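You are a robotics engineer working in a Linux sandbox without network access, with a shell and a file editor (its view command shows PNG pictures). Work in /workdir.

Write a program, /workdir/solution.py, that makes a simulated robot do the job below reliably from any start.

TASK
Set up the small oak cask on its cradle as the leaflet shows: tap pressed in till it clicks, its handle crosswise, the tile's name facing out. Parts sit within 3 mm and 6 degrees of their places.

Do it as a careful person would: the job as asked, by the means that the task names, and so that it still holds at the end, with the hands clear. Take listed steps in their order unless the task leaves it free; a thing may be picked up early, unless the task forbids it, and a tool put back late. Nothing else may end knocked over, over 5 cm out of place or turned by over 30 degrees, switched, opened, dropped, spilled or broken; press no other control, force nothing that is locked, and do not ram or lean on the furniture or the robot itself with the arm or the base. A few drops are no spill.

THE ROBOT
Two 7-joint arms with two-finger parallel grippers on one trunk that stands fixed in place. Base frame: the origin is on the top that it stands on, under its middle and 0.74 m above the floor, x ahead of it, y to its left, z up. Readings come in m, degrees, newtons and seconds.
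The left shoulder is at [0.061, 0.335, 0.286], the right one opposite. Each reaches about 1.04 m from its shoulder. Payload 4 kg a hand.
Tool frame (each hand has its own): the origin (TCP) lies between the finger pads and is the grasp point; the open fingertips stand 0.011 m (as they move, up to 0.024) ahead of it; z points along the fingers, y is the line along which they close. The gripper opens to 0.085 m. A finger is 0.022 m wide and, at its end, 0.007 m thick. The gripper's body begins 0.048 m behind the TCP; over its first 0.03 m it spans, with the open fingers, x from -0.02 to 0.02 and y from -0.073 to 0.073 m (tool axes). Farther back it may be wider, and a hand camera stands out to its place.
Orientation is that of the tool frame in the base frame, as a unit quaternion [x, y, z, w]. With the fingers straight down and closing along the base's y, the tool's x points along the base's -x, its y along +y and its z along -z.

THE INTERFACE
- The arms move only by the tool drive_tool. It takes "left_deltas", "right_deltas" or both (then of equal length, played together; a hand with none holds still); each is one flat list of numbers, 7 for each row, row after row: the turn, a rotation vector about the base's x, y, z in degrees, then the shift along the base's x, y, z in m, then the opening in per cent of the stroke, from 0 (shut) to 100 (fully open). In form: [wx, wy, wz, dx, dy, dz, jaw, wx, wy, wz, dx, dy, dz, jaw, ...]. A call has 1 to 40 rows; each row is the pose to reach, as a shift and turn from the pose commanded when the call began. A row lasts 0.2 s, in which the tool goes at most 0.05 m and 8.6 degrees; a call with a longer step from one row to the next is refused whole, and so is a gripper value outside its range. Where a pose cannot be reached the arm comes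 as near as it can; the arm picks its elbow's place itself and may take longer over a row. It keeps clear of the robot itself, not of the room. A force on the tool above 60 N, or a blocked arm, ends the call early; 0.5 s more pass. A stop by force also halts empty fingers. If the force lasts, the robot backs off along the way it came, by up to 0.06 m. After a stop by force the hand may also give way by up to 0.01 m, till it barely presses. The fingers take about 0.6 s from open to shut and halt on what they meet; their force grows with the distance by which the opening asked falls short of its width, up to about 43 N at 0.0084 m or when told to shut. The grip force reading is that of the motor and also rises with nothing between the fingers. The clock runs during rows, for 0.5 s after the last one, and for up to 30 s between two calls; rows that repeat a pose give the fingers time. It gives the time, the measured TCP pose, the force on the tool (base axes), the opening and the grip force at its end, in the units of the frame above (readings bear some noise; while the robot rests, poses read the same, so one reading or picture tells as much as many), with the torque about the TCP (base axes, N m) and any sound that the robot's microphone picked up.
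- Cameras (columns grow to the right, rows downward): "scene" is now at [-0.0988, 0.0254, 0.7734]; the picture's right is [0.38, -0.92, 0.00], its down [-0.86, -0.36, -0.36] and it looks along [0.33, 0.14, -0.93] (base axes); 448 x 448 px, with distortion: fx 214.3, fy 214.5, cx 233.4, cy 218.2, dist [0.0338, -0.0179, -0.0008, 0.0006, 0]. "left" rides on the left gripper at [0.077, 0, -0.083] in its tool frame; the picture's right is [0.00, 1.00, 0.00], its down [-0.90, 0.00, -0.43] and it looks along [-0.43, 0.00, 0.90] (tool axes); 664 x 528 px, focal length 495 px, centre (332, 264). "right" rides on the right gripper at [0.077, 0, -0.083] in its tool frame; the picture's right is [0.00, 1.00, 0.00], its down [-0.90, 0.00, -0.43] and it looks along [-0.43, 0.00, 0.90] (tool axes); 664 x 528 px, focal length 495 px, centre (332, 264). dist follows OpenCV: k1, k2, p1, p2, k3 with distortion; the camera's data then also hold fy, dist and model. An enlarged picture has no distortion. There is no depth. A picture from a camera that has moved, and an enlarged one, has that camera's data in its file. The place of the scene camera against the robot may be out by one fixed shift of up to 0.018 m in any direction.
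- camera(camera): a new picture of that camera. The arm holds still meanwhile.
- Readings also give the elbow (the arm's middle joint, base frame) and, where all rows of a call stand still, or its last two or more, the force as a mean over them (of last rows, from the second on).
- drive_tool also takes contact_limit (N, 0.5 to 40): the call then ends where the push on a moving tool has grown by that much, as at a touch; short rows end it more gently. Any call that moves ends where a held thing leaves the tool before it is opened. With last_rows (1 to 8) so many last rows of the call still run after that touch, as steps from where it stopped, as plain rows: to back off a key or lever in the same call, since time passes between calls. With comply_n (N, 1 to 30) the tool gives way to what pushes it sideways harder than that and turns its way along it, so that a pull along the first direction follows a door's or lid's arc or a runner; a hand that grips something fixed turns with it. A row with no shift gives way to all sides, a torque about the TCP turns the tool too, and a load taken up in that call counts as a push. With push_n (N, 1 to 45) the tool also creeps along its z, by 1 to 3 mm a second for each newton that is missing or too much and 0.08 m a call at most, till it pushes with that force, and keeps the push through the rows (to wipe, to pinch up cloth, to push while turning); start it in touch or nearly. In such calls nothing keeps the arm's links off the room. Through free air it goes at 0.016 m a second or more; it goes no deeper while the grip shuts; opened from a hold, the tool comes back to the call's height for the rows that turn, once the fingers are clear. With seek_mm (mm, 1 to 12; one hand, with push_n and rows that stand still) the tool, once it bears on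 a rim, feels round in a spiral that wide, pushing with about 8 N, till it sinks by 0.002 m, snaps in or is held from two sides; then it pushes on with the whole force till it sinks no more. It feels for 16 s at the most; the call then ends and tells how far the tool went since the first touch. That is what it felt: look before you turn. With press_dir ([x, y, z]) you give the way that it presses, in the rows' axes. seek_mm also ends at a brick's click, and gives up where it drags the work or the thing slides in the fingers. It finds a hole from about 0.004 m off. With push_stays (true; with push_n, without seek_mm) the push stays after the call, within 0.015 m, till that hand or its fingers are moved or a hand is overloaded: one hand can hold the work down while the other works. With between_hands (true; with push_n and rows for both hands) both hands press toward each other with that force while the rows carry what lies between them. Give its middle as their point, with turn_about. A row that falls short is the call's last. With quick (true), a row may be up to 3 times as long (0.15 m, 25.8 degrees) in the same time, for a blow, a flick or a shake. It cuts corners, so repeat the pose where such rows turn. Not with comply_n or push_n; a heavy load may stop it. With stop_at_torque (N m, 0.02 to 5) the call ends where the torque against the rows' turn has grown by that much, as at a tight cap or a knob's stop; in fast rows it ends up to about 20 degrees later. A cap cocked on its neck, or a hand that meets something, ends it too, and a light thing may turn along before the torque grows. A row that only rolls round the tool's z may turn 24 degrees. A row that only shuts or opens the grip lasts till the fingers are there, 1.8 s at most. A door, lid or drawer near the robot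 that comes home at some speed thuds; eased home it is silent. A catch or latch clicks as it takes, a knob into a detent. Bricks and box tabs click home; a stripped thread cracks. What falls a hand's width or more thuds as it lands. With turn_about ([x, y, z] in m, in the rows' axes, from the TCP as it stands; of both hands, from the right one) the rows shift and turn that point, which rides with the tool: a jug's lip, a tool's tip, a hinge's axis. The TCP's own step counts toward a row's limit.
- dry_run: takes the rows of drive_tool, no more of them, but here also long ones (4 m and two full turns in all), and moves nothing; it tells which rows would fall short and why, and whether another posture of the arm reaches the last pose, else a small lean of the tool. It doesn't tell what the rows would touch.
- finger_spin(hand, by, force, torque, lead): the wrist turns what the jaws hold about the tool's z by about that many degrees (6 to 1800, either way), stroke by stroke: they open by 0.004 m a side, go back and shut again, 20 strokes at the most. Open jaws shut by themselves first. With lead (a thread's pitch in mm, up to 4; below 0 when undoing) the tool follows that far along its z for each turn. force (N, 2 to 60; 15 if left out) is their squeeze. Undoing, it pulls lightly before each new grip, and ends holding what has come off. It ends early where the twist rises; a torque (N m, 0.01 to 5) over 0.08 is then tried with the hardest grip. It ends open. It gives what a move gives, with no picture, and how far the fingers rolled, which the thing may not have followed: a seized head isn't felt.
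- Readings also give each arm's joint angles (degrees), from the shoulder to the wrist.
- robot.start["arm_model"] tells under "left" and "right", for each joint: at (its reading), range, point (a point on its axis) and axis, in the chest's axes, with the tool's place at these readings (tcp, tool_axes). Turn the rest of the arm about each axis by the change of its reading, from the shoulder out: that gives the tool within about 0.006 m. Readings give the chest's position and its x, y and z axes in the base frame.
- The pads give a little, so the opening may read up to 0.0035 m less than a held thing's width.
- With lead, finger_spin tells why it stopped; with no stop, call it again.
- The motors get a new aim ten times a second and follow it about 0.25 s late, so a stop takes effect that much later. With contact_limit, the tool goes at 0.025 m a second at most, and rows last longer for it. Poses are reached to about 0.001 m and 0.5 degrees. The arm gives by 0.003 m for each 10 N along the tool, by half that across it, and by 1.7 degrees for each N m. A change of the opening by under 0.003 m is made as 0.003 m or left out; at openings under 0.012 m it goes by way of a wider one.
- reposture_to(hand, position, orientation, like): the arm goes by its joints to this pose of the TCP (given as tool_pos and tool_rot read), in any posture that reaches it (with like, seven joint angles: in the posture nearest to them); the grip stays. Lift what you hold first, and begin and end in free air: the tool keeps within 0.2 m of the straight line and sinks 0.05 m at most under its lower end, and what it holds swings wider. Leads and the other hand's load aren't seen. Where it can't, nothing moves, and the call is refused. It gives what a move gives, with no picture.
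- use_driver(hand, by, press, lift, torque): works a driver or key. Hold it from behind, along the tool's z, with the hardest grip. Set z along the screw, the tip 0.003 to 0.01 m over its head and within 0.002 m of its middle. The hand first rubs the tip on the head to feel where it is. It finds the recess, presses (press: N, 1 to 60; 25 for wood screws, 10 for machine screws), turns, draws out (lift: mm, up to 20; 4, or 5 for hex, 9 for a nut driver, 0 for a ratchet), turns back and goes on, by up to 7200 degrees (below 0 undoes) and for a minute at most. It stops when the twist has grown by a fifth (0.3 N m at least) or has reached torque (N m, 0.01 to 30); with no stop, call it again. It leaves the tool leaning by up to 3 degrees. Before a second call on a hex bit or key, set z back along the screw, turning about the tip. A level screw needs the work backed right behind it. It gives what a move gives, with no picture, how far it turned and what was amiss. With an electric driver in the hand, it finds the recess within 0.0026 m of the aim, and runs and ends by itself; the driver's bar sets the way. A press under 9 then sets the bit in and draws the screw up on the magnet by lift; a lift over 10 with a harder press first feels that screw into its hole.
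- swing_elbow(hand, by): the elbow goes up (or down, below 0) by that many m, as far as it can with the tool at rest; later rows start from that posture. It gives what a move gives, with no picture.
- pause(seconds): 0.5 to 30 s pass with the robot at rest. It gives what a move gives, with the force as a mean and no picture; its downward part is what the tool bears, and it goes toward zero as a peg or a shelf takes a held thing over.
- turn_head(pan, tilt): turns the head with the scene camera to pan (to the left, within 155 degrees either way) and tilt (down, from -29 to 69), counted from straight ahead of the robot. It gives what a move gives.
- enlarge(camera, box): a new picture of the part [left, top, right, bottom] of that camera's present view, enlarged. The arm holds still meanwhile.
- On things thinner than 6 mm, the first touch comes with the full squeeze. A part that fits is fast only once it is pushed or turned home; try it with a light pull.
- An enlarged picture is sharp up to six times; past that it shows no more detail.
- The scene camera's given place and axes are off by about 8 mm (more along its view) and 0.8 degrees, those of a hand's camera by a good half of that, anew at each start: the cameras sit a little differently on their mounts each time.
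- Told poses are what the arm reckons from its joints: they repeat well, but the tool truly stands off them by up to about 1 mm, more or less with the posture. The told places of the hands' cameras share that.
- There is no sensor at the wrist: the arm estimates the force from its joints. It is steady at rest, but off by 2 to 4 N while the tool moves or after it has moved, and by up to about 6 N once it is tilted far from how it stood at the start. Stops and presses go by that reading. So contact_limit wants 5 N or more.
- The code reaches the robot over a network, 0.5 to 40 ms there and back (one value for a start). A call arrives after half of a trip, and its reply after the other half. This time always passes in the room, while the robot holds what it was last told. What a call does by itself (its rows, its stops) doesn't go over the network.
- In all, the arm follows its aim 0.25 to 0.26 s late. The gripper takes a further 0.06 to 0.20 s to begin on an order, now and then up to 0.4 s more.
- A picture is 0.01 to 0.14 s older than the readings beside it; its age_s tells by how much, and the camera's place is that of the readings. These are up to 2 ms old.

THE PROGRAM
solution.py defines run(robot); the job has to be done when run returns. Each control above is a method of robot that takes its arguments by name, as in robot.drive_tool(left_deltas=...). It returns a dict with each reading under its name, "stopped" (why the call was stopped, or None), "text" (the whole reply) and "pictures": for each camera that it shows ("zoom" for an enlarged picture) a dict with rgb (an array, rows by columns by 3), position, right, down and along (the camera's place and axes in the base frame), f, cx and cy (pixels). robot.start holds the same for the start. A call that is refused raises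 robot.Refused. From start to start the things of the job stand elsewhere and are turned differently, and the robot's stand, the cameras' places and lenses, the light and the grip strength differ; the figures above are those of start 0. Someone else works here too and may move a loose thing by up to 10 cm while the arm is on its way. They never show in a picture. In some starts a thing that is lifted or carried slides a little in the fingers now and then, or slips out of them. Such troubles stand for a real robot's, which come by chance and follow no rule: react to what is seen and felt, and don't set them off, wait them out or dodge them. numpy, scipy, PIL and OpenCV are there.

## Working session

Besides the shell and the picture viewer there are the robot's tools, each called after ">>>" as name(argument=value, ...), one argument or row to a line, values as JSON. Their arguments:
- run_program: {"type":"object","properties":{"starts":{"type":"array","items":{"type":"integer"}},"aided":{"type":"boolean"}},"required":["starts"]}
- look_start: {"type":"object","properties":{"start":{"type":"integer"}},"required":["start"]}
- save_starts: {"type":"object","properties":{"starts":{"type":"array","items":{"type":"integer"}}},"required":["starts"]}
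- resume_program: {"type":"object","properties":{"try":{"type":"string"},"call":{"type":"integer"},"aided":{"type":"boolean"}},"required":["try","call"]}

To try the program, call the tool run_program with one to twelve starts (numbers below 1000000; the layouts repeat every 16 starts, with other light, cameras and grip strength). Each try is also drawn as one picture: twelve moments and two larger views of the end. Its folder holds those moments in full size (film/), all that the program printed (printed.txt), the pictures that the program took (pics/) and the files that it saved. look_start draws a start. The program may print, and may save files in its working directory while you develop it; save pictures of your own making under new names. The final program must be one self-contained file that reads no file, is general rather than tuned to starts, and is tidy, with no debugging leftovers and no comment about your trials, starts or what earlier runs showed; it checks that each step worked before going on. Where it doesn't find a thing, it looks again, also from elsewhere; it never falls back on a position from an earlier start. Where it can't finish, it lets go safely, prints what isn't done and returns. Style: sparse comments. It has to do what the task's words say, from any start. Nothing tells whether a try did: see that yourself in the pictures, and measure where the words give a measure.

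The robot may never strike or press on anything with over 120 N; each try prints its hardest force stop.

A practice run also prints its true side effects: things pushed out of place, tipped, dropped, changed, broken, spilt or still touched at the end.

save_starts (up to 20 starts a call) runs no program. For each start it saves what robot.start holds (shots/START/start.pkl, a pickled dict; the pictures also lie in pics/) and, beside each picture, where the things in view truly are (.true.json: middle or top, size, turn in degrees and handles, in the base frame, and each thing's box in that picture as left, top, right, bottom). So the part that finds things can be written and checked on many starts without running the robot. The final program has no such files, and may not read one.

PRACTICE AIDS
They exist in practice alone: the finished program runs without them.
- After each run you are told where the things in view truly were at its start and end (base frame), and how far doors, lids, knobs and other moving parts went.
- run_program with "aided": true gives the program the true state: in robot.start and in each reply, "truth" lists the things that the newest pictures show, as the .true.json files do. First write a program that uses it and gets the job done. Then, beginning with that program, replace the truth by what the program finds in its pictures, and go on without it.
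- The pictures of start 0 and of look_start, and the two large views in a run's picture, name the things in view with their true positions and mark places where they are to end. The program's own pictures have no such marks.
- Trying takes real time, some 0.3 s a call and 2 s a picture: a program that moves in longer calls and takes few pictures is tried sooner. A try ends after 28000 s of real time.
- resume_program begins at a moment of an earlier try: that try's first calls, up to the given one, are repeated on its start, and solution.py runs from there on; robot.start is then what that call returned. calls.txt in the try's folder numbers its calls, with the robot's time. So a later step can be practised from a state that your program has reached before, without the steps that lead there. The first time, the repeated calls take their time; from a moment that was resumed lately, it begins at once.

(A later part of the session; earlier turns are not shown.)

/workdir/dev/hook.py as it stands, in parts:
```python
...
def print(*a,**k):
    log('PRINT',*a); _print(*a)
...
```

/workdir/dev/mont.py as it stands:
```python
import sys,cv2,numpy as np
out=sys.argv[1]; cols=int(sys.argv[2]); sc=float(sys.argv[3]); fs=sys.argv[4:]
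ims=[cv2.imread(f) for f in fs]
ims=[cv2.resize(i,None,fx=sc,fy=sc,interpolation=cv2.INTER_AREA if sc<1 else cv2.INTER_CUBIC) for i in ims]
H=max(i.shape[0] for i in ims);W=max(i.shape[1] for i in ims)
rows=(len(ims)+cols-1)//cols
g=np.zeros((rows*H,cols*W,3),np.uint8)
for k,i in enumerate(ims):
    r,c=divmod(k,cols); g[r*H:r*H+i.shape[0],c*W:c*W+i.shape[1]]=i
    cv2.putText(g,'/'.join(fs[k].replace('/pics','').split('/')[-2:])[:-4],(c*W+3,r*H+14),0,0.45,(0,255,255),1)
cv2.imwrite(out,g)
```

>>> run_program(
  starts=[252,253,254,255,256,257,258,259,260,261,262,263],
)

```text
start 252: the program ran to its end; ended at 462 s after 229 calls; force stops 0; side effects: none; picture: runs/071_start252/film.png
truly, at the start (base frame, m): cask cradle middle [0.306, 0.152, 0.042], turned 90.0 degrees; name tile middle [0.206, -0.163, 0.034], turned 115.0 degrees; drip cup middle [0.38, -0.083, 0.015], turned 124.0 degrees; small oak cask middle [0.124, 0.184, 0.074], turned 177.0 degrees; tap handle middle [0.273, 0.486, 0.032], turned 59.0 degrees; cask bung middle [0.301, 0.533, 0.031], turned 59.0 degrees; vent peg middle [0.175, -0.095, 0.033], turned 115.0 degrees; wooden tap middle [0.231, 0.415, 0.028], turned 149.0 degrees; tile holder middle [0.193, -0.136, 0.012], turned 115.0 degrees; tap holder middle [0.263, 0.469, 0.012], turned 59.0 degrees
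truly, at the end (base frame, m): cask cradle middle [0.307, 0.152, 0.042], turned 90.0 degrees; name tile middle [0.375, 0.12, 0.034], turned 89.0 degrees; drip cup middle [0.287, 0.236, 0.027], turned 127.0 degrees; small oak cask middle [0.286, 0.119, 0.118], turned -180.0 degrees; tap handle middle [0.286, 0.235, 0.108], turned 90.0 degrees; cask bung middle [0.287, 0.119, 0.181], turned 61.0 degrees; vent peg middle [0.287, 0.119, 0.199], turned 120.0 degrees; wooden tap middle [0.286, 0.207, 0.084], turned -180.0 degrees; tap holder middle [0.263, 0.469, 0.012], turned 59.0 degrees; tile holder middle [0.193, -0.136, 0.012], turned 115.0 degrees
Trying again: the cup is not where it was expected.
The cask is set up.

start 253: the program ran to its end; ended at 424 s after 217 calls; force stops 0; side effects: none; picture: runs/071_start253/film.png
truly, at the start (base frame, m): cask cradle middle [0.306, 0.152, 0.042], turned 90.0 degrees; name tile middle [0.121, -0.105, 0.034], turned 67.0 degrees; drip cup middle [0.377, -0.095, 0.015], turned 102.0 degrees; small oak cask middle [0.072, 0.163, 0.074], turned -176.0 degrees; tap handle middle [0.283, 0.439, 0.032], turned 95.0 degrees; cask bung middle [0.278, 0.494, 0.031], turned 95.0 degrees; wooden tap middle [0.29, 0.357, 0.028], turned -175.0 degrees; tap holder middle [0.285, 0.419, 0.012], turned 95.0 degrees; tile holder middle [0.132, -0.078, 0.012], turned 67.0 degrees; cask chock middle [0.072, 0.163, 0.02], turned 94.0 degrees
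truly, at the end (base frame, m): cask cradle middle [0.307, 0.152, 0.042], turned 90.0 degrees; name tile middle [0.374, 0.12, 0.034], turned 90.0 degrees; drip cup middle [0.286, 0.236, 0.027], turned 102.0 degrees; small oak cask middle [0.286, 0.119, 0.118], turned -180.0 degrees; tap handle middle [0.286, 0.235, 0.107], turned 90.0 degrees; cask bung middle [0.287, 0.119, 0.181], turned 90.0 degrees; vent peg middle [0.287, 0.12, 0.199], turned 60.0 degrees; wooden tap middle [0.286, 0.207, 0.084], turned -180.0 degrees; tap holder middle [0.285, 0.419, 0.012], turned 95.0 degrees; tile holder middle [0.132, -0.078, 0.012], turned 67.0 degrees
The cask is set up.

start 254: the program ran to its end; ended at 436 s after 217 calls; force stops 0; side effects: none; picture: runs/071_start254/film.png
truly, at the start (base frame, m): cask cradle middle [0.306, 0.152, 0.042], turned 90.0 degrees; name tile middle [0.106, -0.126, 0.034], turned 84.0 degrees; drip cup middle [0.347, -0.029, 0.015], turned 117.0 degrees; small oak cask middle [0.121, 0.162, 0.074], turned 162.0 degrees; tap handle middle [0.235, 0.466, 0.032], turned 111.0 degrees; cask bung middle [0.216, 0.517, 0.031], turned 111.0 degrees; vent peg middle [0.114, -0.052, 0.033], turned 84.0 degrees; wooden tap middle [0.265, 0.388, 0.028], turned -159.0 degrees; tap holder middle [0.242, 0.447, 0.012], turned 111.0 degrees; cask chock middle [0.121, 0.162, 0.02], turned 72.0 degrees; tile holder middle [0.109, -0.096, 0.012], turned 84.0 degrees
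truly, at the end (base frame, m): cask cradle middle [0.307, 0.152, 0.042], turned 90.0 degrees; name tile middle [0.374, 0.121, 0.034], turned 89.0 degrees; drip cup middle [0.286, 0.236, 0.027], turned 115.0 degrees; small oak cask middle [0.286, 0.12, 0.118], turned -180.0 degrees; tap handle middle [0.285, 0.236, 0.108], turned 90.0 degrees; cask bung middle [0.286, 0.119, 0.181], turned 120.0 degrees; vent peg middle [0.286, 0.12, 0.199], turned 90.0 degrees; wooden tap middle [0.286, 0.208, 0.084], turned -180.0 degrees; tap holder middle [0.242, 0.447, 0.012], turned 110.0 degrees; tile holder middle [0.109, -0.096, 0.012], turned 84.0 degrees
The cask is set up.

start 255: the program ran to its end; ended at 492 s after 252 calls; force stops 0; side effects: none; picture: runs/071_start255/film.png
truly, at the start (base frame, m): cask cradle middle [0.306, 0.253, 0.042], turned 90.0 degrees; name tile middle [0.132, -0.07, 0.034], turned 95.0 degrees; drip cup middle [0.225, 0.01, 0.015], turned 67.0 degrees; small oak cask middle [0.11, 0.17, 0.074], turned 158.0 degrees; tap handle middle [0.32, 0.534, 0.032], turned 70.0 degrees; cask bung middle [0.338, 0.586, 0.031], turned 70.0 degrees; vent peg middle [0.125, 0.005, 0.033], turned 95.0 degrees; wooden tap middle [0.291, 0.457, 0.028], turned 160.0 degrees; tap holder middle [0.313, 0.516, 0.012], turned 70.0 degrees; tile holder middle [0.129, -0.04, 0.012], turned 95.0 degrees; cask chock middle [0.11, 0.17, 0.02], turned 68.0 degrees
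truly, at the end (base frame, m): cask cradle middle [0.305, 0.252, 0.042], turned 90.0 degrees; name tile middle [0.372, 0.219, 0.034], turned 91.0 degrees; drip cup middle [0.284, 0.336, 0.027], turned 69.0 degrees; small oak cask middle [0.284, 0.218, 0.118], turned -180.0 degrees; tap handle middle [0.283, 0.334, 0.107], turned 90.0 degrees; cask bung middle [0.285, 0.218, 0.181], turned 60.0 degrees; vent peg middle [0.285, 0.218, 0.199], turned 90.0 degrees; wooden tap middle [0.284, 0.306, 0.083], turned -180.0 degrees; tap holder middle [0.313, 0.515, 0.012], turned 70.0 degrees; tile holder middle [0.129, -0.04, 0.012], turned 95.0 degrees
The cask is set up.

start 256: the program ran to its end; ended at 425 s after 220 calls; force stops 0; side effects: none; picture: runs/071_start256/film.png
truly, at the start (base frame, m): cask cradle middle [0.256, 0.152, 0.042], turned 90.0 degrees; name tile middle [0.155, -0.102, 0.034], turned 103.0 degrees; drip cup middle [0.268, -0.156, 0.015], turned 95.0 degrees; small oak cask middle [0.086, 0.16, 0.074], turned 174.0 degrees; tap handle middle [0.243, 0.448, 0.032], turned 107.0 degrees; wooden tap middle [0.268, 0.369, 0.028], turned -163.0 degrees; tap holder middle [0.249, 0.429, 0.012], turned 107.0 degrees; tile holder middle [0.148, -0.073, 0.012], turned 103.0 degrees
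truly, at the end (base frame, m): cask cradle middle [0.255, 0.152, 0.042], turned 90.0 degrees; name tile middle [0.323, 0.119, 0.034], turned 90.0 degrees; drip cup middle [0.234, 0.235, 0.027], turned 94.0 degrees; small oak cask middle [0.234, 0.118, 0.118], turned -180.0 degrees; tap handle middle [0.234, 0.234, 0.107], turned 90.0 degrees; cask bung middle [0.235, 0.118, 0.181], turned 120.0 degrees; vent peg middle [0.235, 0.118, 0.199], turned 90.0 degrees; wooden tap middle [0.234, 0.206, 0.083], turned -180.0 degrees; tap holder middle [0.249, 0.429, 0.012], turned 107.0 degrees; tile holder middle [0.148, -0.073, 0.012], turned 103.0 degrees
The cask is set up.

start 257: the program ran to its end; ended at 424 s after 220 calls; force stops 0; side effects: none; picture: runs/071_start257/film.png
truly, at the start (base frame, m): cask cradle middle [0.356, 0.203, 0.042], turned 90.0 degrees; name tile middle [0.147, -0.108, 0.034], turned 58.0 degrees; drip cup middle [0.377, -0.094, 0.015], turned 62.0 degrees; small oak cask middle [0.159, 0.125, 0.074], turned -167.0 degrees; tap handle middle [0.323, 0.578, 0.032], turned 110.0 degrees; cask bung middle [0.304, 0.629, 0.031], turned 110.0 degrees; vent peg middle [0.187, -0.045, 0.033], turned 58.0 degrees; wooden tap middle [0.352, 0.5, 0.028], turned -160.0 degrees; tile holder middle [0.163, -0.083, 0.012], turned 58.0 degrees; cask chock middle [0.159, 0.125, 0.02], turned 103.0 degrees; tap holder middle [0.33, 0.559, 0.012], turned 110.0 degrees
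truly, at the end (base frame, m): cask cradle middle [0.356, 0.203, 0.042], turned 90.0 degrees; name tile middle [0.423, 0.17, 0.034], turned 90.0 degrees; drip cup middle [0.336, 0.287, 0.027], turned 61.0 degrees; small oak cask middle [0.335, 0.171, 0.118], turned 180.0 degrees; tap handle middle [0.335, 0.287, 0.108], turned 90.0 degrees; cask bung middle [0.336, 0.17, 0.181], turned 120.0 degrees; vent peg middle [0.335, 0.171, 0.199], turned 60.0 degrees; wooden tap middle [0.335, 0.259, 0.084], turned 180.0 degrees; tap holder middle [0.33, 0.559, 0.012], turned 110.0 degrees; tile holder middle [0.163, -0.083, 0.012], turned 58.0 degrees
The cask is set up.

start 258: the program ran to its end; ended at 422 s after 219 calls; force stops 0; side effects: none; picture: runs/071_start258/film.png
truly, at the start (base frame, m): cask cradle middle [0.356, 0.202, 0.042], turned 90.0 degrees; name tile middle [0.161, -0.066, 0.034], turned 127.0 degrees; drip cup middle [0.385, 0.01, 0.015], turned 82.0 degrees; small oak cask middle [0.132, 0.156, 0.074], turned -147.0 degrees; tap handle middle [0.267, 0.537, 0.032], turned 111.0 degrees; cask bung middle [0.247, 0.588, 0.031], turned 111.0 degrees; wooden tap middle [0.297, 0.46, 0.028], turned -159.0 degrees; tap holder middle [0.274, 0.518, 0.012], turned 111.0 degrees; tile holder middle [0.142, -0.042, 0.012], turned 127.0 degrees; cask chock middle [0.132, 0.156, 0.02], turned 123.0 degrees
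truly, at the end (base frame, m): cask cradle middle [0.356, 0.203, 0.042], turned 90.0 degrees; name tile middle [0.423, 0.17, 0.034], turned 89.0 degrees; drip cup middle [0.336, 0.287, 0.027], turned 85.0 degrees; small oak cask middle [0.335, 0.169, 0.118], turned 180.0 degrees; tap handle middle [0.336, 0.285, 0.107], turned 90.0 degrees; cask bung middle [0.336, 0.169, 0.181], turned 120.0 degrees; vent peg middle [0.336, 0.17, 0.199], turned 120.0 degrees; wooden tap middle [0.336, 0.257, 0.083], turned 180.0 degrees; tap holder middle [0.274, 0.518, 0.012], turned 111.0 degrees; tile holder middle [0.142, -0.042, 0.012], turned 127.0 degrees
The cask is set up.

start 259: the program ran to its end; ended at 435 s after 219 calls; force stops 0; side effects: none; picture: runs/071_start259/film.png
truly, at the start (base frame, m): cask cradle middle [0.356, 0.202, 0.042], turned 90.0 degrees; name tile middle [0.201, -0.064, 0.034], turned 73.0 degrees; drip cup middle [0.34, -0.105, 0.015], turned 111.0 degrees; small oak cask middle [0.164, 0.154, 0.074], turned -173.0 degrees; tap handle middle [0.196, 0.491, 0.032], turned 96.0 degrees; cask bung middle [0.19, 0.546, 0.031], turned 96.0 degrees; vent peg middle [0.223, 0.008, 0.033], turned 73.0 degrees; wooden tap middle [0.204, 0.409, 0.028], turned -174.0 degrees; tap holder middle [0.198, 0.472, 0.012], turned 96.0 degrees; tile holder middle [0.21, -0.035, 0.012], turned 73.0 degrees; cask chock middle [0.164, 0.154, 0.02], turned 97.0 degrees
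truly, at the end (base frame, m): cask cradle middle [0.356, 0.202, 0.042], turned 90.0 degrees; name tile middle [0.423, 0.171, 0.034], turned 90.0 degrees; drip cup middle [0.335, 0.286, 0.027], turned 112.0 degrees; small oak cask middle [0.335, 0.169, 0.118], turned -180.0 degrees; tap handle middle [0.334, 0.285, 0.108], turned 90.0 degrees; cask bung middle [0.336, 0.169, 0.181], turned 92.0 degrees; vent peg middle [0.336, 0.17, 0.199], turned 58.0 degrees; wooden tap middle [0.335, 0.258, 0.084], turned -180.0 degrees; tap holder middle [0.197, 0.471, 0.012], turned 96.0 degrees; tile holder middle [0.21, -0.035, 0.012], turned 73.0 degrees
The cask is set up.

start 260: the program ran to its end; ended at 460 s after 230 calls; force stops 0; side effects: none; picture: runs/071_start260/film.png
truly, at the start (base frame, m): cask cradle middle [0.306, 0.203, 0.042], turned 90.0 degrees; name tile middle [0.15, -0.124, 0.034], turned 76.0 degrees; drip cup middle [0.272, -0.001, 0.015], turned 127.0 degrees; small oak cask middle [0.094, 0.163, 0.074], turned -166.0 degrees; tap handle middle [0.283, 0.478, 0.032], turned 107.0 degrees; cask bung middle [0.267, 0.531, 0.031], turned 107.0 degrees; wooden tap middle [0.307, 0.399, 0.028], turned -163.0 degrees; tap holder middle [0.289, 0.459, 0.012], turned 107.0 degrees; tile holder middle [0.157, -0.095, 0.012], turned 76.0 degrees; cask chock middle [0.094, 0.163, 0.02], turned 104.0 degrees
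truly, at the end (base frame, m): cask cradle middle [0.305, 0.203, 0.042], turned 90.0 degrees; name tile middle [0.372, 0.171, 0.034], turned 90.0 degrees; drip cup middle [0.285, 0.287, 0.027], turned 123.0 degrees; small oak cask middle [0.284, 0.17, 0.118], turned 180.0 degrees; tap handle middle [0.284, 0.287, 0.108], turned 90.0 degrees; cask bung middle [0.285, 0.17, 0.181], turned 120.0 degrees; vent peg middle [0.284, 0.17, 0.199], turned 86.0 degrees; wooden tap middle [0.285, 0.259, 0.084], turned 180.0 degrees; tap holder middle [0.288, 0.458, 0.012], turned 108.0 degrees; tile holder middle [0.157, -0.095, 0.012], turned 76.0 degrees
Trying again: the cup is not where it was expected.
The cask is set up.

start 261: the program ran to its end; ended at 440 s after 219 calls; force stops 0; side effects: none; picture: runs/071_start261/film.png
truly, at the start (base frame, m): cask cradle middle [0.306, 0.152, 0.042], turned 90.0 degrees; name tile middle [0.198, -0.109, 0.034], turned 101.0 degrees; drip cup middle [0.315, -0.133, 0.015], turned 68.0 degrees; small oak cask middle [0.111, 0.157, 0.074], turned 177.0 degrees; tap handle middle [0.253, 0.436, 0.032], turned 119.0 degrees; cask bung middle [0.226, 0.484, 0.031], turned 119.0 degrees; vent peg middle [0.184, -0.035, 0.033], turned 101.0 degrees; wooden tap middle [0.293, 0.363, 0.028], turned -151.0 degrees; tile holder middle [0.192, -0.079, 0.012], turned 101.0 degrees; tap holder middle [0.262, 0.418, 0.012], turned 119.0 degrees; cask chock middle [0.111, 0.157, 0.02], turned 87.0 degrees
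truly, at the end (base frame, m): cask cradle middle [0.307, 0.153, 0.042], turned 90.0 degrees; name tile middle [0.375, 0.122, 0.034], turned 90.0 degrees; drip cup middle [0.286, 0.238, 0.027], turned 71.0 degrees; small oak cask middle [0.286, 0.121, 0.118], turned -180.0 degrees; tap handle middle [0.285, 0.237, 0.108], turned 90.0 degrees; cask bung middle [0.287, 0.121, 0.181], turned 120.0 degrees; vent peg middle [0.286, 0.121, 0.199], turned 90.0 degrees; wooden tap middle [0.287, 0.21, 0.084], turned -180.0 degrees; tap holder middle [0.261, 0.417, 0.012], turned 120.0 degrees; tile holder middle [0.192, -0.079, 0.012], turned 101.0 degrees
The cask is set up.

start 262: the program ran to its end; ended at 531 s after 244 calls; force stops 0; side effects: none; picture: runs/071_start262/film.png
truly, at the start (base frame, m): cask cradle middle [0.306, 0.153, 0.042], turned 90.0 degrees; name tile middle [0.142, -0.14, 0.034], turned 114.0 degrees; drip cup middle [0.332, -0.048, 0.015], turned 128.0 degrees; small oak cask middle [0.095, 0.15, 0.074], turned -175.0 degrees; tap handle middle [0.257, 0.454, 0.032], turned 61.0 degrees; cask bung middle [0.283, 0.502, 0.031], turned 61.0 degrees; wooden tap middle [0.217, 0.382, 0.028], turned 151.0 degrees; tap holder middle [0.247, 0.437, 0.012], turned 61.0 degrees; tile holder middle [0.13, -0.113, 0.012], turned 114.0 degrees; cask chock middle [0.095, 0.15, 0.02], turned 95.0 degrees
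truly, at the end (base frame, m): cask cradle middle [0.306, 0.152, 0.042], turned 90.0 degrees; name tile middle [0.374, 0.12, 0.034], turned 90.0 degrees; drip cup middle [0.285, 0.237, 0.027], turned 129.0 degrees; small oak cask middle [0.285, 0.121, 0.118], turned 180.0 degrees; tap handle middle [0.285, 0.237, 0.108], turned 90.0 degrees; cask bung middle [0.286, 0.12, 0.181], turned 60.0 degrees; vent peg middle [0.286, 0.121, 0.199], turned 120.0 degrees; wooden tap middle [0.285, 0.209, 0.084], turned 180.0 degrees; tap holder middle [0.247, 0.437, 0.012], turned 61.0 degrees; tile holder middle [0.13, -0.113, 0.012], turned 114.0 degrees
Trying again: the right hand was stopped on its way.
The cask is set up.

start 263: the program ran to its end; ended at 439 s after 223 calls; force stops 0; side effects: none; picture: runs/071_start263/film.png
truly, at the start (base frame, m): cask cradle middle [0.256, 0.202, 0.042], turned 90.0 degrees; name tile middle [0.167, -0.083, 0.034], turned 88.0 degrees; drip cup middle [0.304, -0.044, 0.015], turned 69.0 degrees; small oak cask middle [0.053, 0.16, 0.074], turned -159.0 degrees; tap handle middle [0.198, 0.466, 0.032], turned 127.0 degrees; cask bung middle [0.165, 0.51, 0.031], turned 127.0 degrees; vent peg middle [0.169, -0.008, 0.033], turned 88.0 degrees; wooden tap middle [0.248, 0.4, 0.028], turned -143.0 degrees; tap holder middle [0.21, 0.45, 0.012], turned 127.0 degrees; tile holder middle [0.168, -0.053, 0.012], turned 88.0 degrees
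truly, at the end (base frame, m): cask cradle middle [0.257, 0.202, 0.042], turned 90.0 degrees; name tile middle [0.324, 0.17, 0.034], turned 91.0 degrees; drip cup middle [0.236, 0.286, 0.027], turned 72.0 degrees; small oak cask middle [0.236, 0.169, 0.118], turned -180.0 degrees; tap handle middle [0.235, 0.285, 0.108], turned 90.0 degrees; cask bung middle [0.236, 0.169, 0.181], turned 120.0 degrees; vent peg middle [0.236, 0.17, 0.199], turned 90.0 degrees; wooden tap middle [0.236, 0.257, 0.084], turned -180.0 degrees; tap holder middle [0.211, 0.449, 0.012], turned 125.0 degrees; tile holder middle [0.168, -0.053, 0.012], turned 88.0 degrees
The cask is set up.
```

```bash
cd /workdir && cat > dev/final_measure.py <<'EOF'
import numpy as np
# cradle, tile, cup, cask, handle, bung, peg, tap (mm) as the run's reply gave them
R={252:[(307,152),(375,120,34),(287,236,27),(286,119,118),(286,235,108),(287,119,181),(287,119,199),(286,207,84)],
253:[(307,152),(374,120,34),(286,236,27),(286,119,118),(286,235,107),(287,119,181),(287,120,199),(286,207,84)],
254:[(307,152),(374,121,34),(286,236,27),(286,120,118),(285,236,108),(286,119,181),(286,120,199),(286,208,84)],
255:[(305,252),(372,219,34),(284,336,27),(284,218,118),(283,334,107),(285,218,181),(285,218,199),(284,306,83)],
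256:[(255,152),(323,119,34),(234,235,27),(234,118,118),(234,234,107),(235,118,181),(235,118,199),(234,206,83)],
257:[(356,203),(423,170,34),(336,287,27),(335,171,118),(335,287,108),(336,170,181),(335,171,199),(335,259,84)],
258:[(356,203),(423,170,34),(336,287,27),(335,169,118),(336,285,107),(336,169,181),(336,170,199),(336,257,83)],
259:[(356,202),(423,171,34),(335,286,27),(335,169,118),(334,285,108),(336,169,181),(336,170,199),(335,258,84)],
260:[(305,203),(372,171,34),(285,287,27),(284,170,118),(284,287,108),(285,170,181),(284,170,199),(285,259,84)],
261:[(307,153),(375,122,34),(286,238,27),(286,121,118),(285,237,108),(287,121,181),(286,121,199),(287,210,84)],
262:[(306,152),(374,120,34),(285,237,27),(285,121,118),(285,237,108),(286,120,181),(286,121,199),(285,209,84)],
263:[(257,202),(324,170,34),(236,286,27),(236,169,118),(235,285,108),(236,169,181),(236,170,199),(236,257,84)]}
for s,(c,*p) in R.items():
    c=np.r_[c,0]; tile,cup,cask,handle,bung,peg,tap=map(np.array,p)
    e=dict(tile=tile-c-(67.5,-32.5,34),cup=cup-c-(-20.5,84,27),cask=cask-c-(-20.5,-32.5,118),tap=tap-cask-(0,88.5,-34),handle=handle-cask-(0,116.5,-10),bung=bung-cask-(0,0,63),peg=peg-bung-(0,0,18))
    print(s,{k:round(float(np.linalg.norm(v)),1) for k,v in e.items()})
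EOF
python3 dev/final_measure.py; head -5 runs/071_start262/calls.txt; for s in 252 253 254 255 256 257 258 259 260 261 262 263; do echo -n "$s snaps: "; grep -c snap runs/071_start$s/calls.txt; done; ls runs/071_start262
```

```text
252 {'tile': 0.7, 'cup': 0.5, 'cask': 0.7, 'tap': 0.5, 'handle': 0.5, 'bung': 1.0, 'peg': 0.0}
253 {'tile': 0.7, 'cup': 0.5, 'cask': 0.7, 'tap': 0.5, 'handle': 1.1, 'bung': 1.0, 'peg': 1.0}
254 {'tile': 1.6, 'cup': 0.5, 'cask': 0.7, 'tap': 0.5, 'handle': 1.1, 'bung': 1.0, 'peg': 1.0}
255 {'tile': 0.7, 'cup': 0.5, 'cask': 1.6, 'tap': 1.1, 'handle': 1.5, 'bung': 1.0, 'peg': 0.0}
256 {'tile': 0.7, 'cup': 1.1, 'cask': 1.6, 'tap': 1.1, 'handle': 1.1, 'bung': 1.0, 'peg': 0.0}
257 {'tile': 0.7, 'cup': 0.5, 'cask': 0.7, 'tap': 0.5, 'handle': 0.5, 'bung': 1.4, 'peg': 1.4}
258 {'tile': 0.7, 'cup': 0.5, 'cask': 1.6, 'tap': 1.5, 'handle': 1.5, 'bung': 1.0, 'peg': 1.0}
259 {'tile': 1.6, 'cup': 0.5, 'cask': 0.7, 'tap': 0.5, 'handle': 1.1, 'bung': 1.0, 'peg': 1.0}
260 {'tile': 0.7, 'cup': 0.5, 'cask': 0.7, 'tap': 1.1, 'handle': 0.5, 'bung': 1.0, 'peg': 1.0}
261 {'tile': 1.6, 'cup': 1.1, 'cask': 0.7, 'tap': 1.1, 'handle': 1.1, 'bung': 1.0, 'peg': 1.0}
262 {'tile': 0.7, 'cup': 1.1, 'cask': 1.6, 'tap': 0.5, 'handle': 0.5, 'bung': 1.4, 'peg': 1.0}
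263 {'tile': 0.7, 'cup': 0.5, 'cask': 0.7, 'tap': 0.5, 'handle': 1.1, 'bung': 0.0, 'peg': 1.0}
1 1.6 s drive_tool
2 13.1 s reposture_to
3 13.1 s camera
4 16.2 s reposture_to
5 16.3 s camera
252 snaps: 0
253 snaps: 0
254 snaps: 0
255 snaps: 0
256 snaps: 0
257 snaps: 0
258 snaps: 0
259 snaps: 0
260 snaps: 0
261 snaps: 0
262 snaps: 0
263 snaps: 0
calls.txt
film
film.png
pics
printed.txt
solution.py
```

View /workdir/runs/071_start262/film.png

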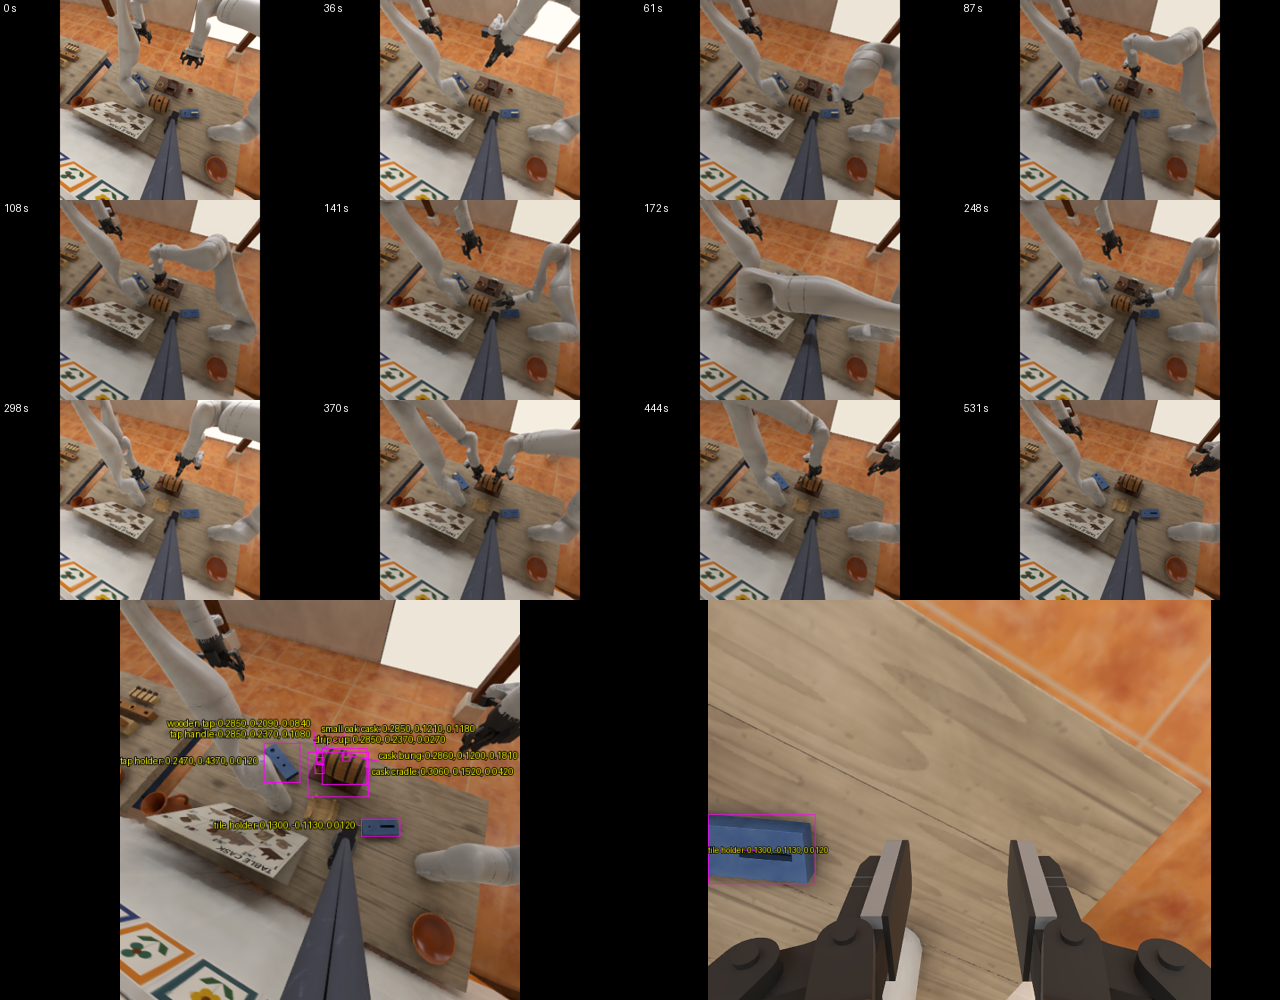

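```bash
cd /workdir && sed -n 62,115p runs/071_start262/calls.txt | tr '\n' ';'; echo; ls runs/071_start262/pics/*.png | sed 's/.*\///' | tr '\n' ' '; echo; python3 dev/mont.py dev/m.png 4 0.5 $(for s in 252 253 254 255 256 257 258 259 260 261 262 263; do ls runs/071_start$s/pics/*_left.png | tail -1; done)
```

```text
62 138.9 s camera;63 140.9 s drive_tool;64 141.0 s camera;65 143.4 s drive_tool;66 143.5 s camera;67 145.2 s drive_tool;68 148.7 s drive_tool;69 150.2 s drive_tool;70 152.3 s drive_tool;71 156.5 s reposture_to;72 158.0 s drive_tool;73 162.9 s reposture_to;74 164.6 s drive_tool;75 171.7 s reposture_to;76 171.7 s camera;77 208.8 s reposture_to;78 216.9 s reposture_to;79 218.4 s drive_tool;80 218.5 s camera;81 220.4 s drive_tool;82 228.4 s reposture_to;83 231.3 s drive_tool;84 235.7 s reposture_to;85 239.8 s reposture_to;86 242.2 s drive_tool;87 242.2 s camera;88 244.3 s drive_tool;89 244.3 s camera;90 246.8 s drive_tool;91 246.8 s camera;92 248.5 s drive_tool;93 252.0 s drive_tool;94 255.9 s drive_tool;95 256.0 s camera;96 260.4 s drive_tool;97 260.4 s camera;98 263.4 s drive_tool;99 264.9 s drive_tool;100 267.1 s drive_tool;101 269.4 s drive_tool;102 269.4 s camera;103 272.6 s reposture_to;104 274.9 s drive_tool;105 274.9 s camera;106 276.0 s drive_tool;107 278.4 s drive_tool;108 278.4 s camera;109 280.1 s drive_tool;110 282.2 s drive_tool;111 283.8 s drive_tool;112 285.7 s drive_tool;113 297.7 s reposture_to;114 299.2 s drive_tool;115 299.3 s camera;
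000_left.png 000_right.png 000_scene.png 004_left.png 006_left.png 010_left.png 016_right.png 019_right.png 021_right.png 025_right.png 030_right.png 034_right.png 039_right.png 041_right.png 049_right.png 054_right.png 058_right.png 063_right.png 065_right.png 071_right.png 079_right.png 082_right.png 084_right.png 097_right.png 102_right.png 111_right.png 113_right.png 115_right.png 120_left.png 122_left.png 128_left.png 131_left.png 135_left.png 143_right.png 150_left.png 152_left.png 160_left.png 172_left.png 176_left.png 180_left.png 185_left.png 187_left.png 194_left.png 203_left.png 211_left.png 215_left.png 218_left.png 222_left.png 224_left.png 231_left.png 244_left.png 250_right.png 253_right.png 257_right.png 259_right.png 266_right.png 275_right.png 280_left.png 281_left.png 
```

View /workdir/dev/m.png

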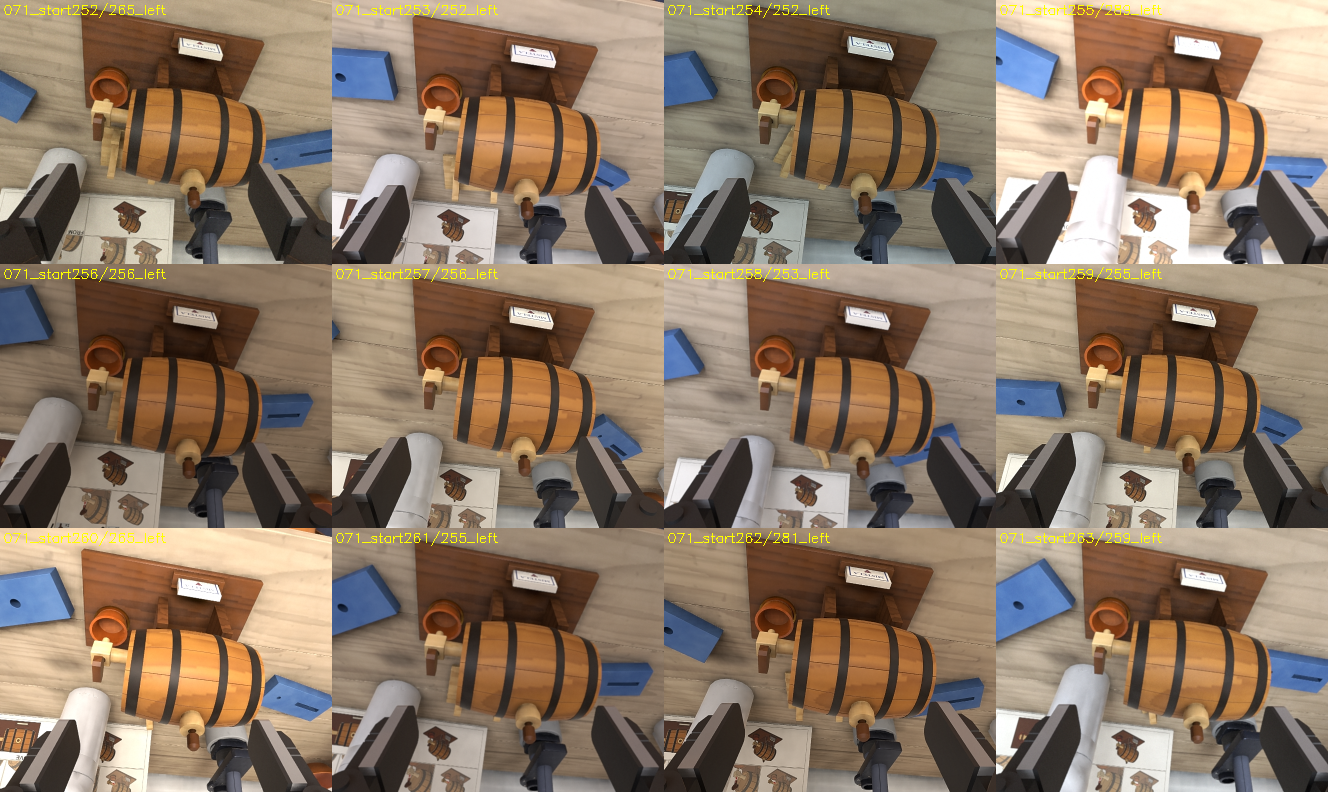

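```bash
cd /workdir && python3 - <<'EOF'
import cv2,glob
f=sorted(glob.glob('runs/071_start255/pics/*_left.png'))[-1]
im=cv2.imread(f)[30:162,320:486]; cv2.imwrite('dev/z255.png',cv2.rotate(cv2.resize(im,(664,528),interpolation=cv2.INTER_CUBIC),cv2.ROTATE_180))
EOF
P=runs/071_start262/pics; ls runs/071_start252/pics/*.png | sed 's/.*\///' | head -22 | tr '\n' ' '; echo;  ls runs/071_start260/pics/*.png | sed 's/.*\///' | head -22 | tr '\n' ' '
a=($(ls runs/071_start252/pics/*_right.png)); b=($(ls runs/071_start260/pics/*_right.png))
python3 dev/mont.py dev/m.png 4 0.5 $P/084_right.png $P/097_right.png $P/115_right.png dev/z255.png ${a[2]} ${a[10]} ${a[11]} ${a[12]} ${b[2]} ${b[10]} ${b[11]} ${b[12]}
```

```text
000_left.png 000_right.png 000_scene.png 003_left.png 005_left.png 009_left.png 016_right.png 019_right.png 021_right.png 025_right.png 030_right.png 034_right.png 039_right.png 041_right.png 049_right.png 054_right.png 061_right.png 066_right.png 069_right.png 075_right.png 077_right.png 083_right.png 
000_left.png 000_right.png 000_scene.png 003_left.png 005_left.png 009_left.png 015_right.png 018_right.png 020_right.png 024_right.png 029_right.png 033_right.png 038_right.png 040_right.png 047_right.png 052_right.png 059_right.png 064_right.png 068_right.png 073_right.png 075_right.png 081_right.png 
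```

View /workdir/dev/m.png

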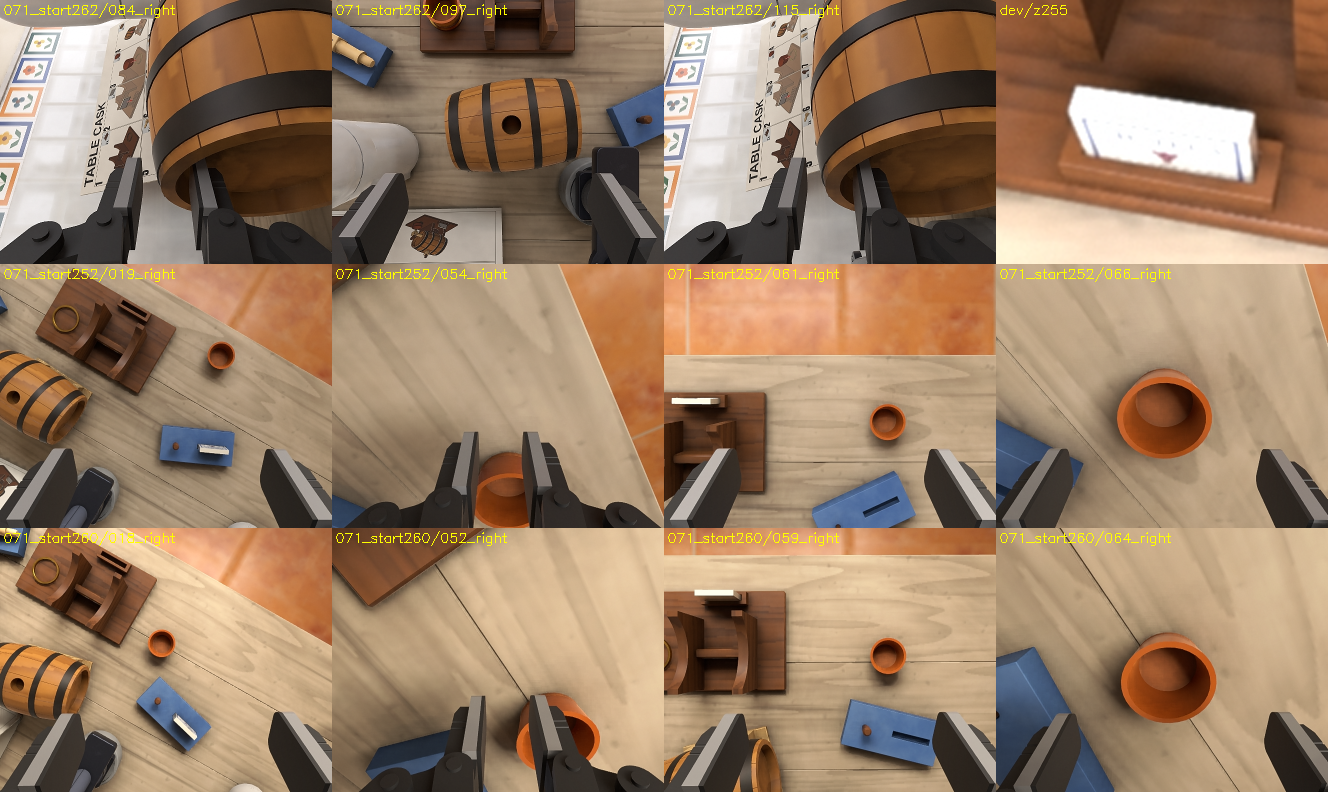

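```bash
cd /workdir && cp solution.py dev/final.py && md5sum solution.py runs/071_start262/solution.py && cat > solution.py <<'EOF'
def run(robot):
    print(robot.start['stopped'])
    print(robot.start['right_grip_width'], robot.start['right_ft_force'])
    print([l for l in robot.start['text'].splitlines() if not l.startswith(('left', 'right', 'chest', 'head'))])
EOF
```

```text
0e688935413caf0c2d172c4c624e46bf  solution.py
0e688935413caf0c2d172c4c624e46bf  runs/071_start262/solution.py
```

>>> resume_program(
  try="071_start262",
  call=68,
)

```text
start 262: the program ran to its end; ended at 149 s after 0 calls; force stops 0; side effects: none; picture: runs/072_start262/film.png
truly, at the start (base frame, m): cask cradle middle [0.306, 0.153, 0.042], turned 90.0 degrees; name tile middle [0.142, -0.14, 0.034], turned 114.0 degrees; drip cup middle [0.332, -0.048, 0.015], turned 128.0 degrees; small oak cask middle [0.095, 0.15, 0.074], turned -175.0 degrees; tap handle middle [0.257, 0.454, 0.032], turned 61.0 degrees; cask bung middle [0.283, 0.502, 0.031], turned 61.0 degrees; wooden tap middle [0.217, 0.382, 0.028], turned 151.0 degrees; tap holder middle [0.247, 0.437, 0.012], turned 61.0 degrees; tile holder middle [0.13, -0.113, 0.012], turned 114.0 degrees; cask chock middle [0.095, 0.15, 0.02], turned 95.0 degrees
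truly, at the end (base frame, m): cask cradle middle [0.306, 0.153, 0.042], turned 90.0 degrees; name tile middle [0.373, 0.12, 0.034], turned 90.0 degrees; drip cup middle [0.285, 0.237, 0.027], turned 129.0 degrees; small oak cask middle [0.101, 0.114, 0.08], turned -177.0 degrees; tap handle middle [0.257, 0.454, 0.032], turned 61.0 degrees; cask bung middle [0.283, 0.502, 0.031], turned 61.0 degrees; wooden tap middle [0.217, 0.382, 0.028], turned 151.0 degrees; cask chock middle [0.099, 0.143, 0.02], turned 95.0 degrees; tile holder middle [0.13, -0.113, 0.012], turned 114.0 degrees; tap holder middle [0.247, 0.437, 0.012], turned 61.0 degrees; cask leaflet middle [-0.135, 0.353, 0.133], turned 91.0 degrees
stopped in row 16 (right hand): the held thing left the tool; the commanded pose is now the measured one
0.0 [-2.9, -6.7, -4.3]
['time: 148.7', 'stopped in row 16 (right hand): the held thing left the tool; the commanded pose is now the measured one']
```

```bash
cd /workdir && cp dev/final.py solution.py && md5sum solution.py
```

```text
0e688935413caf0c2d172c4c624e46bf  solution.py
```

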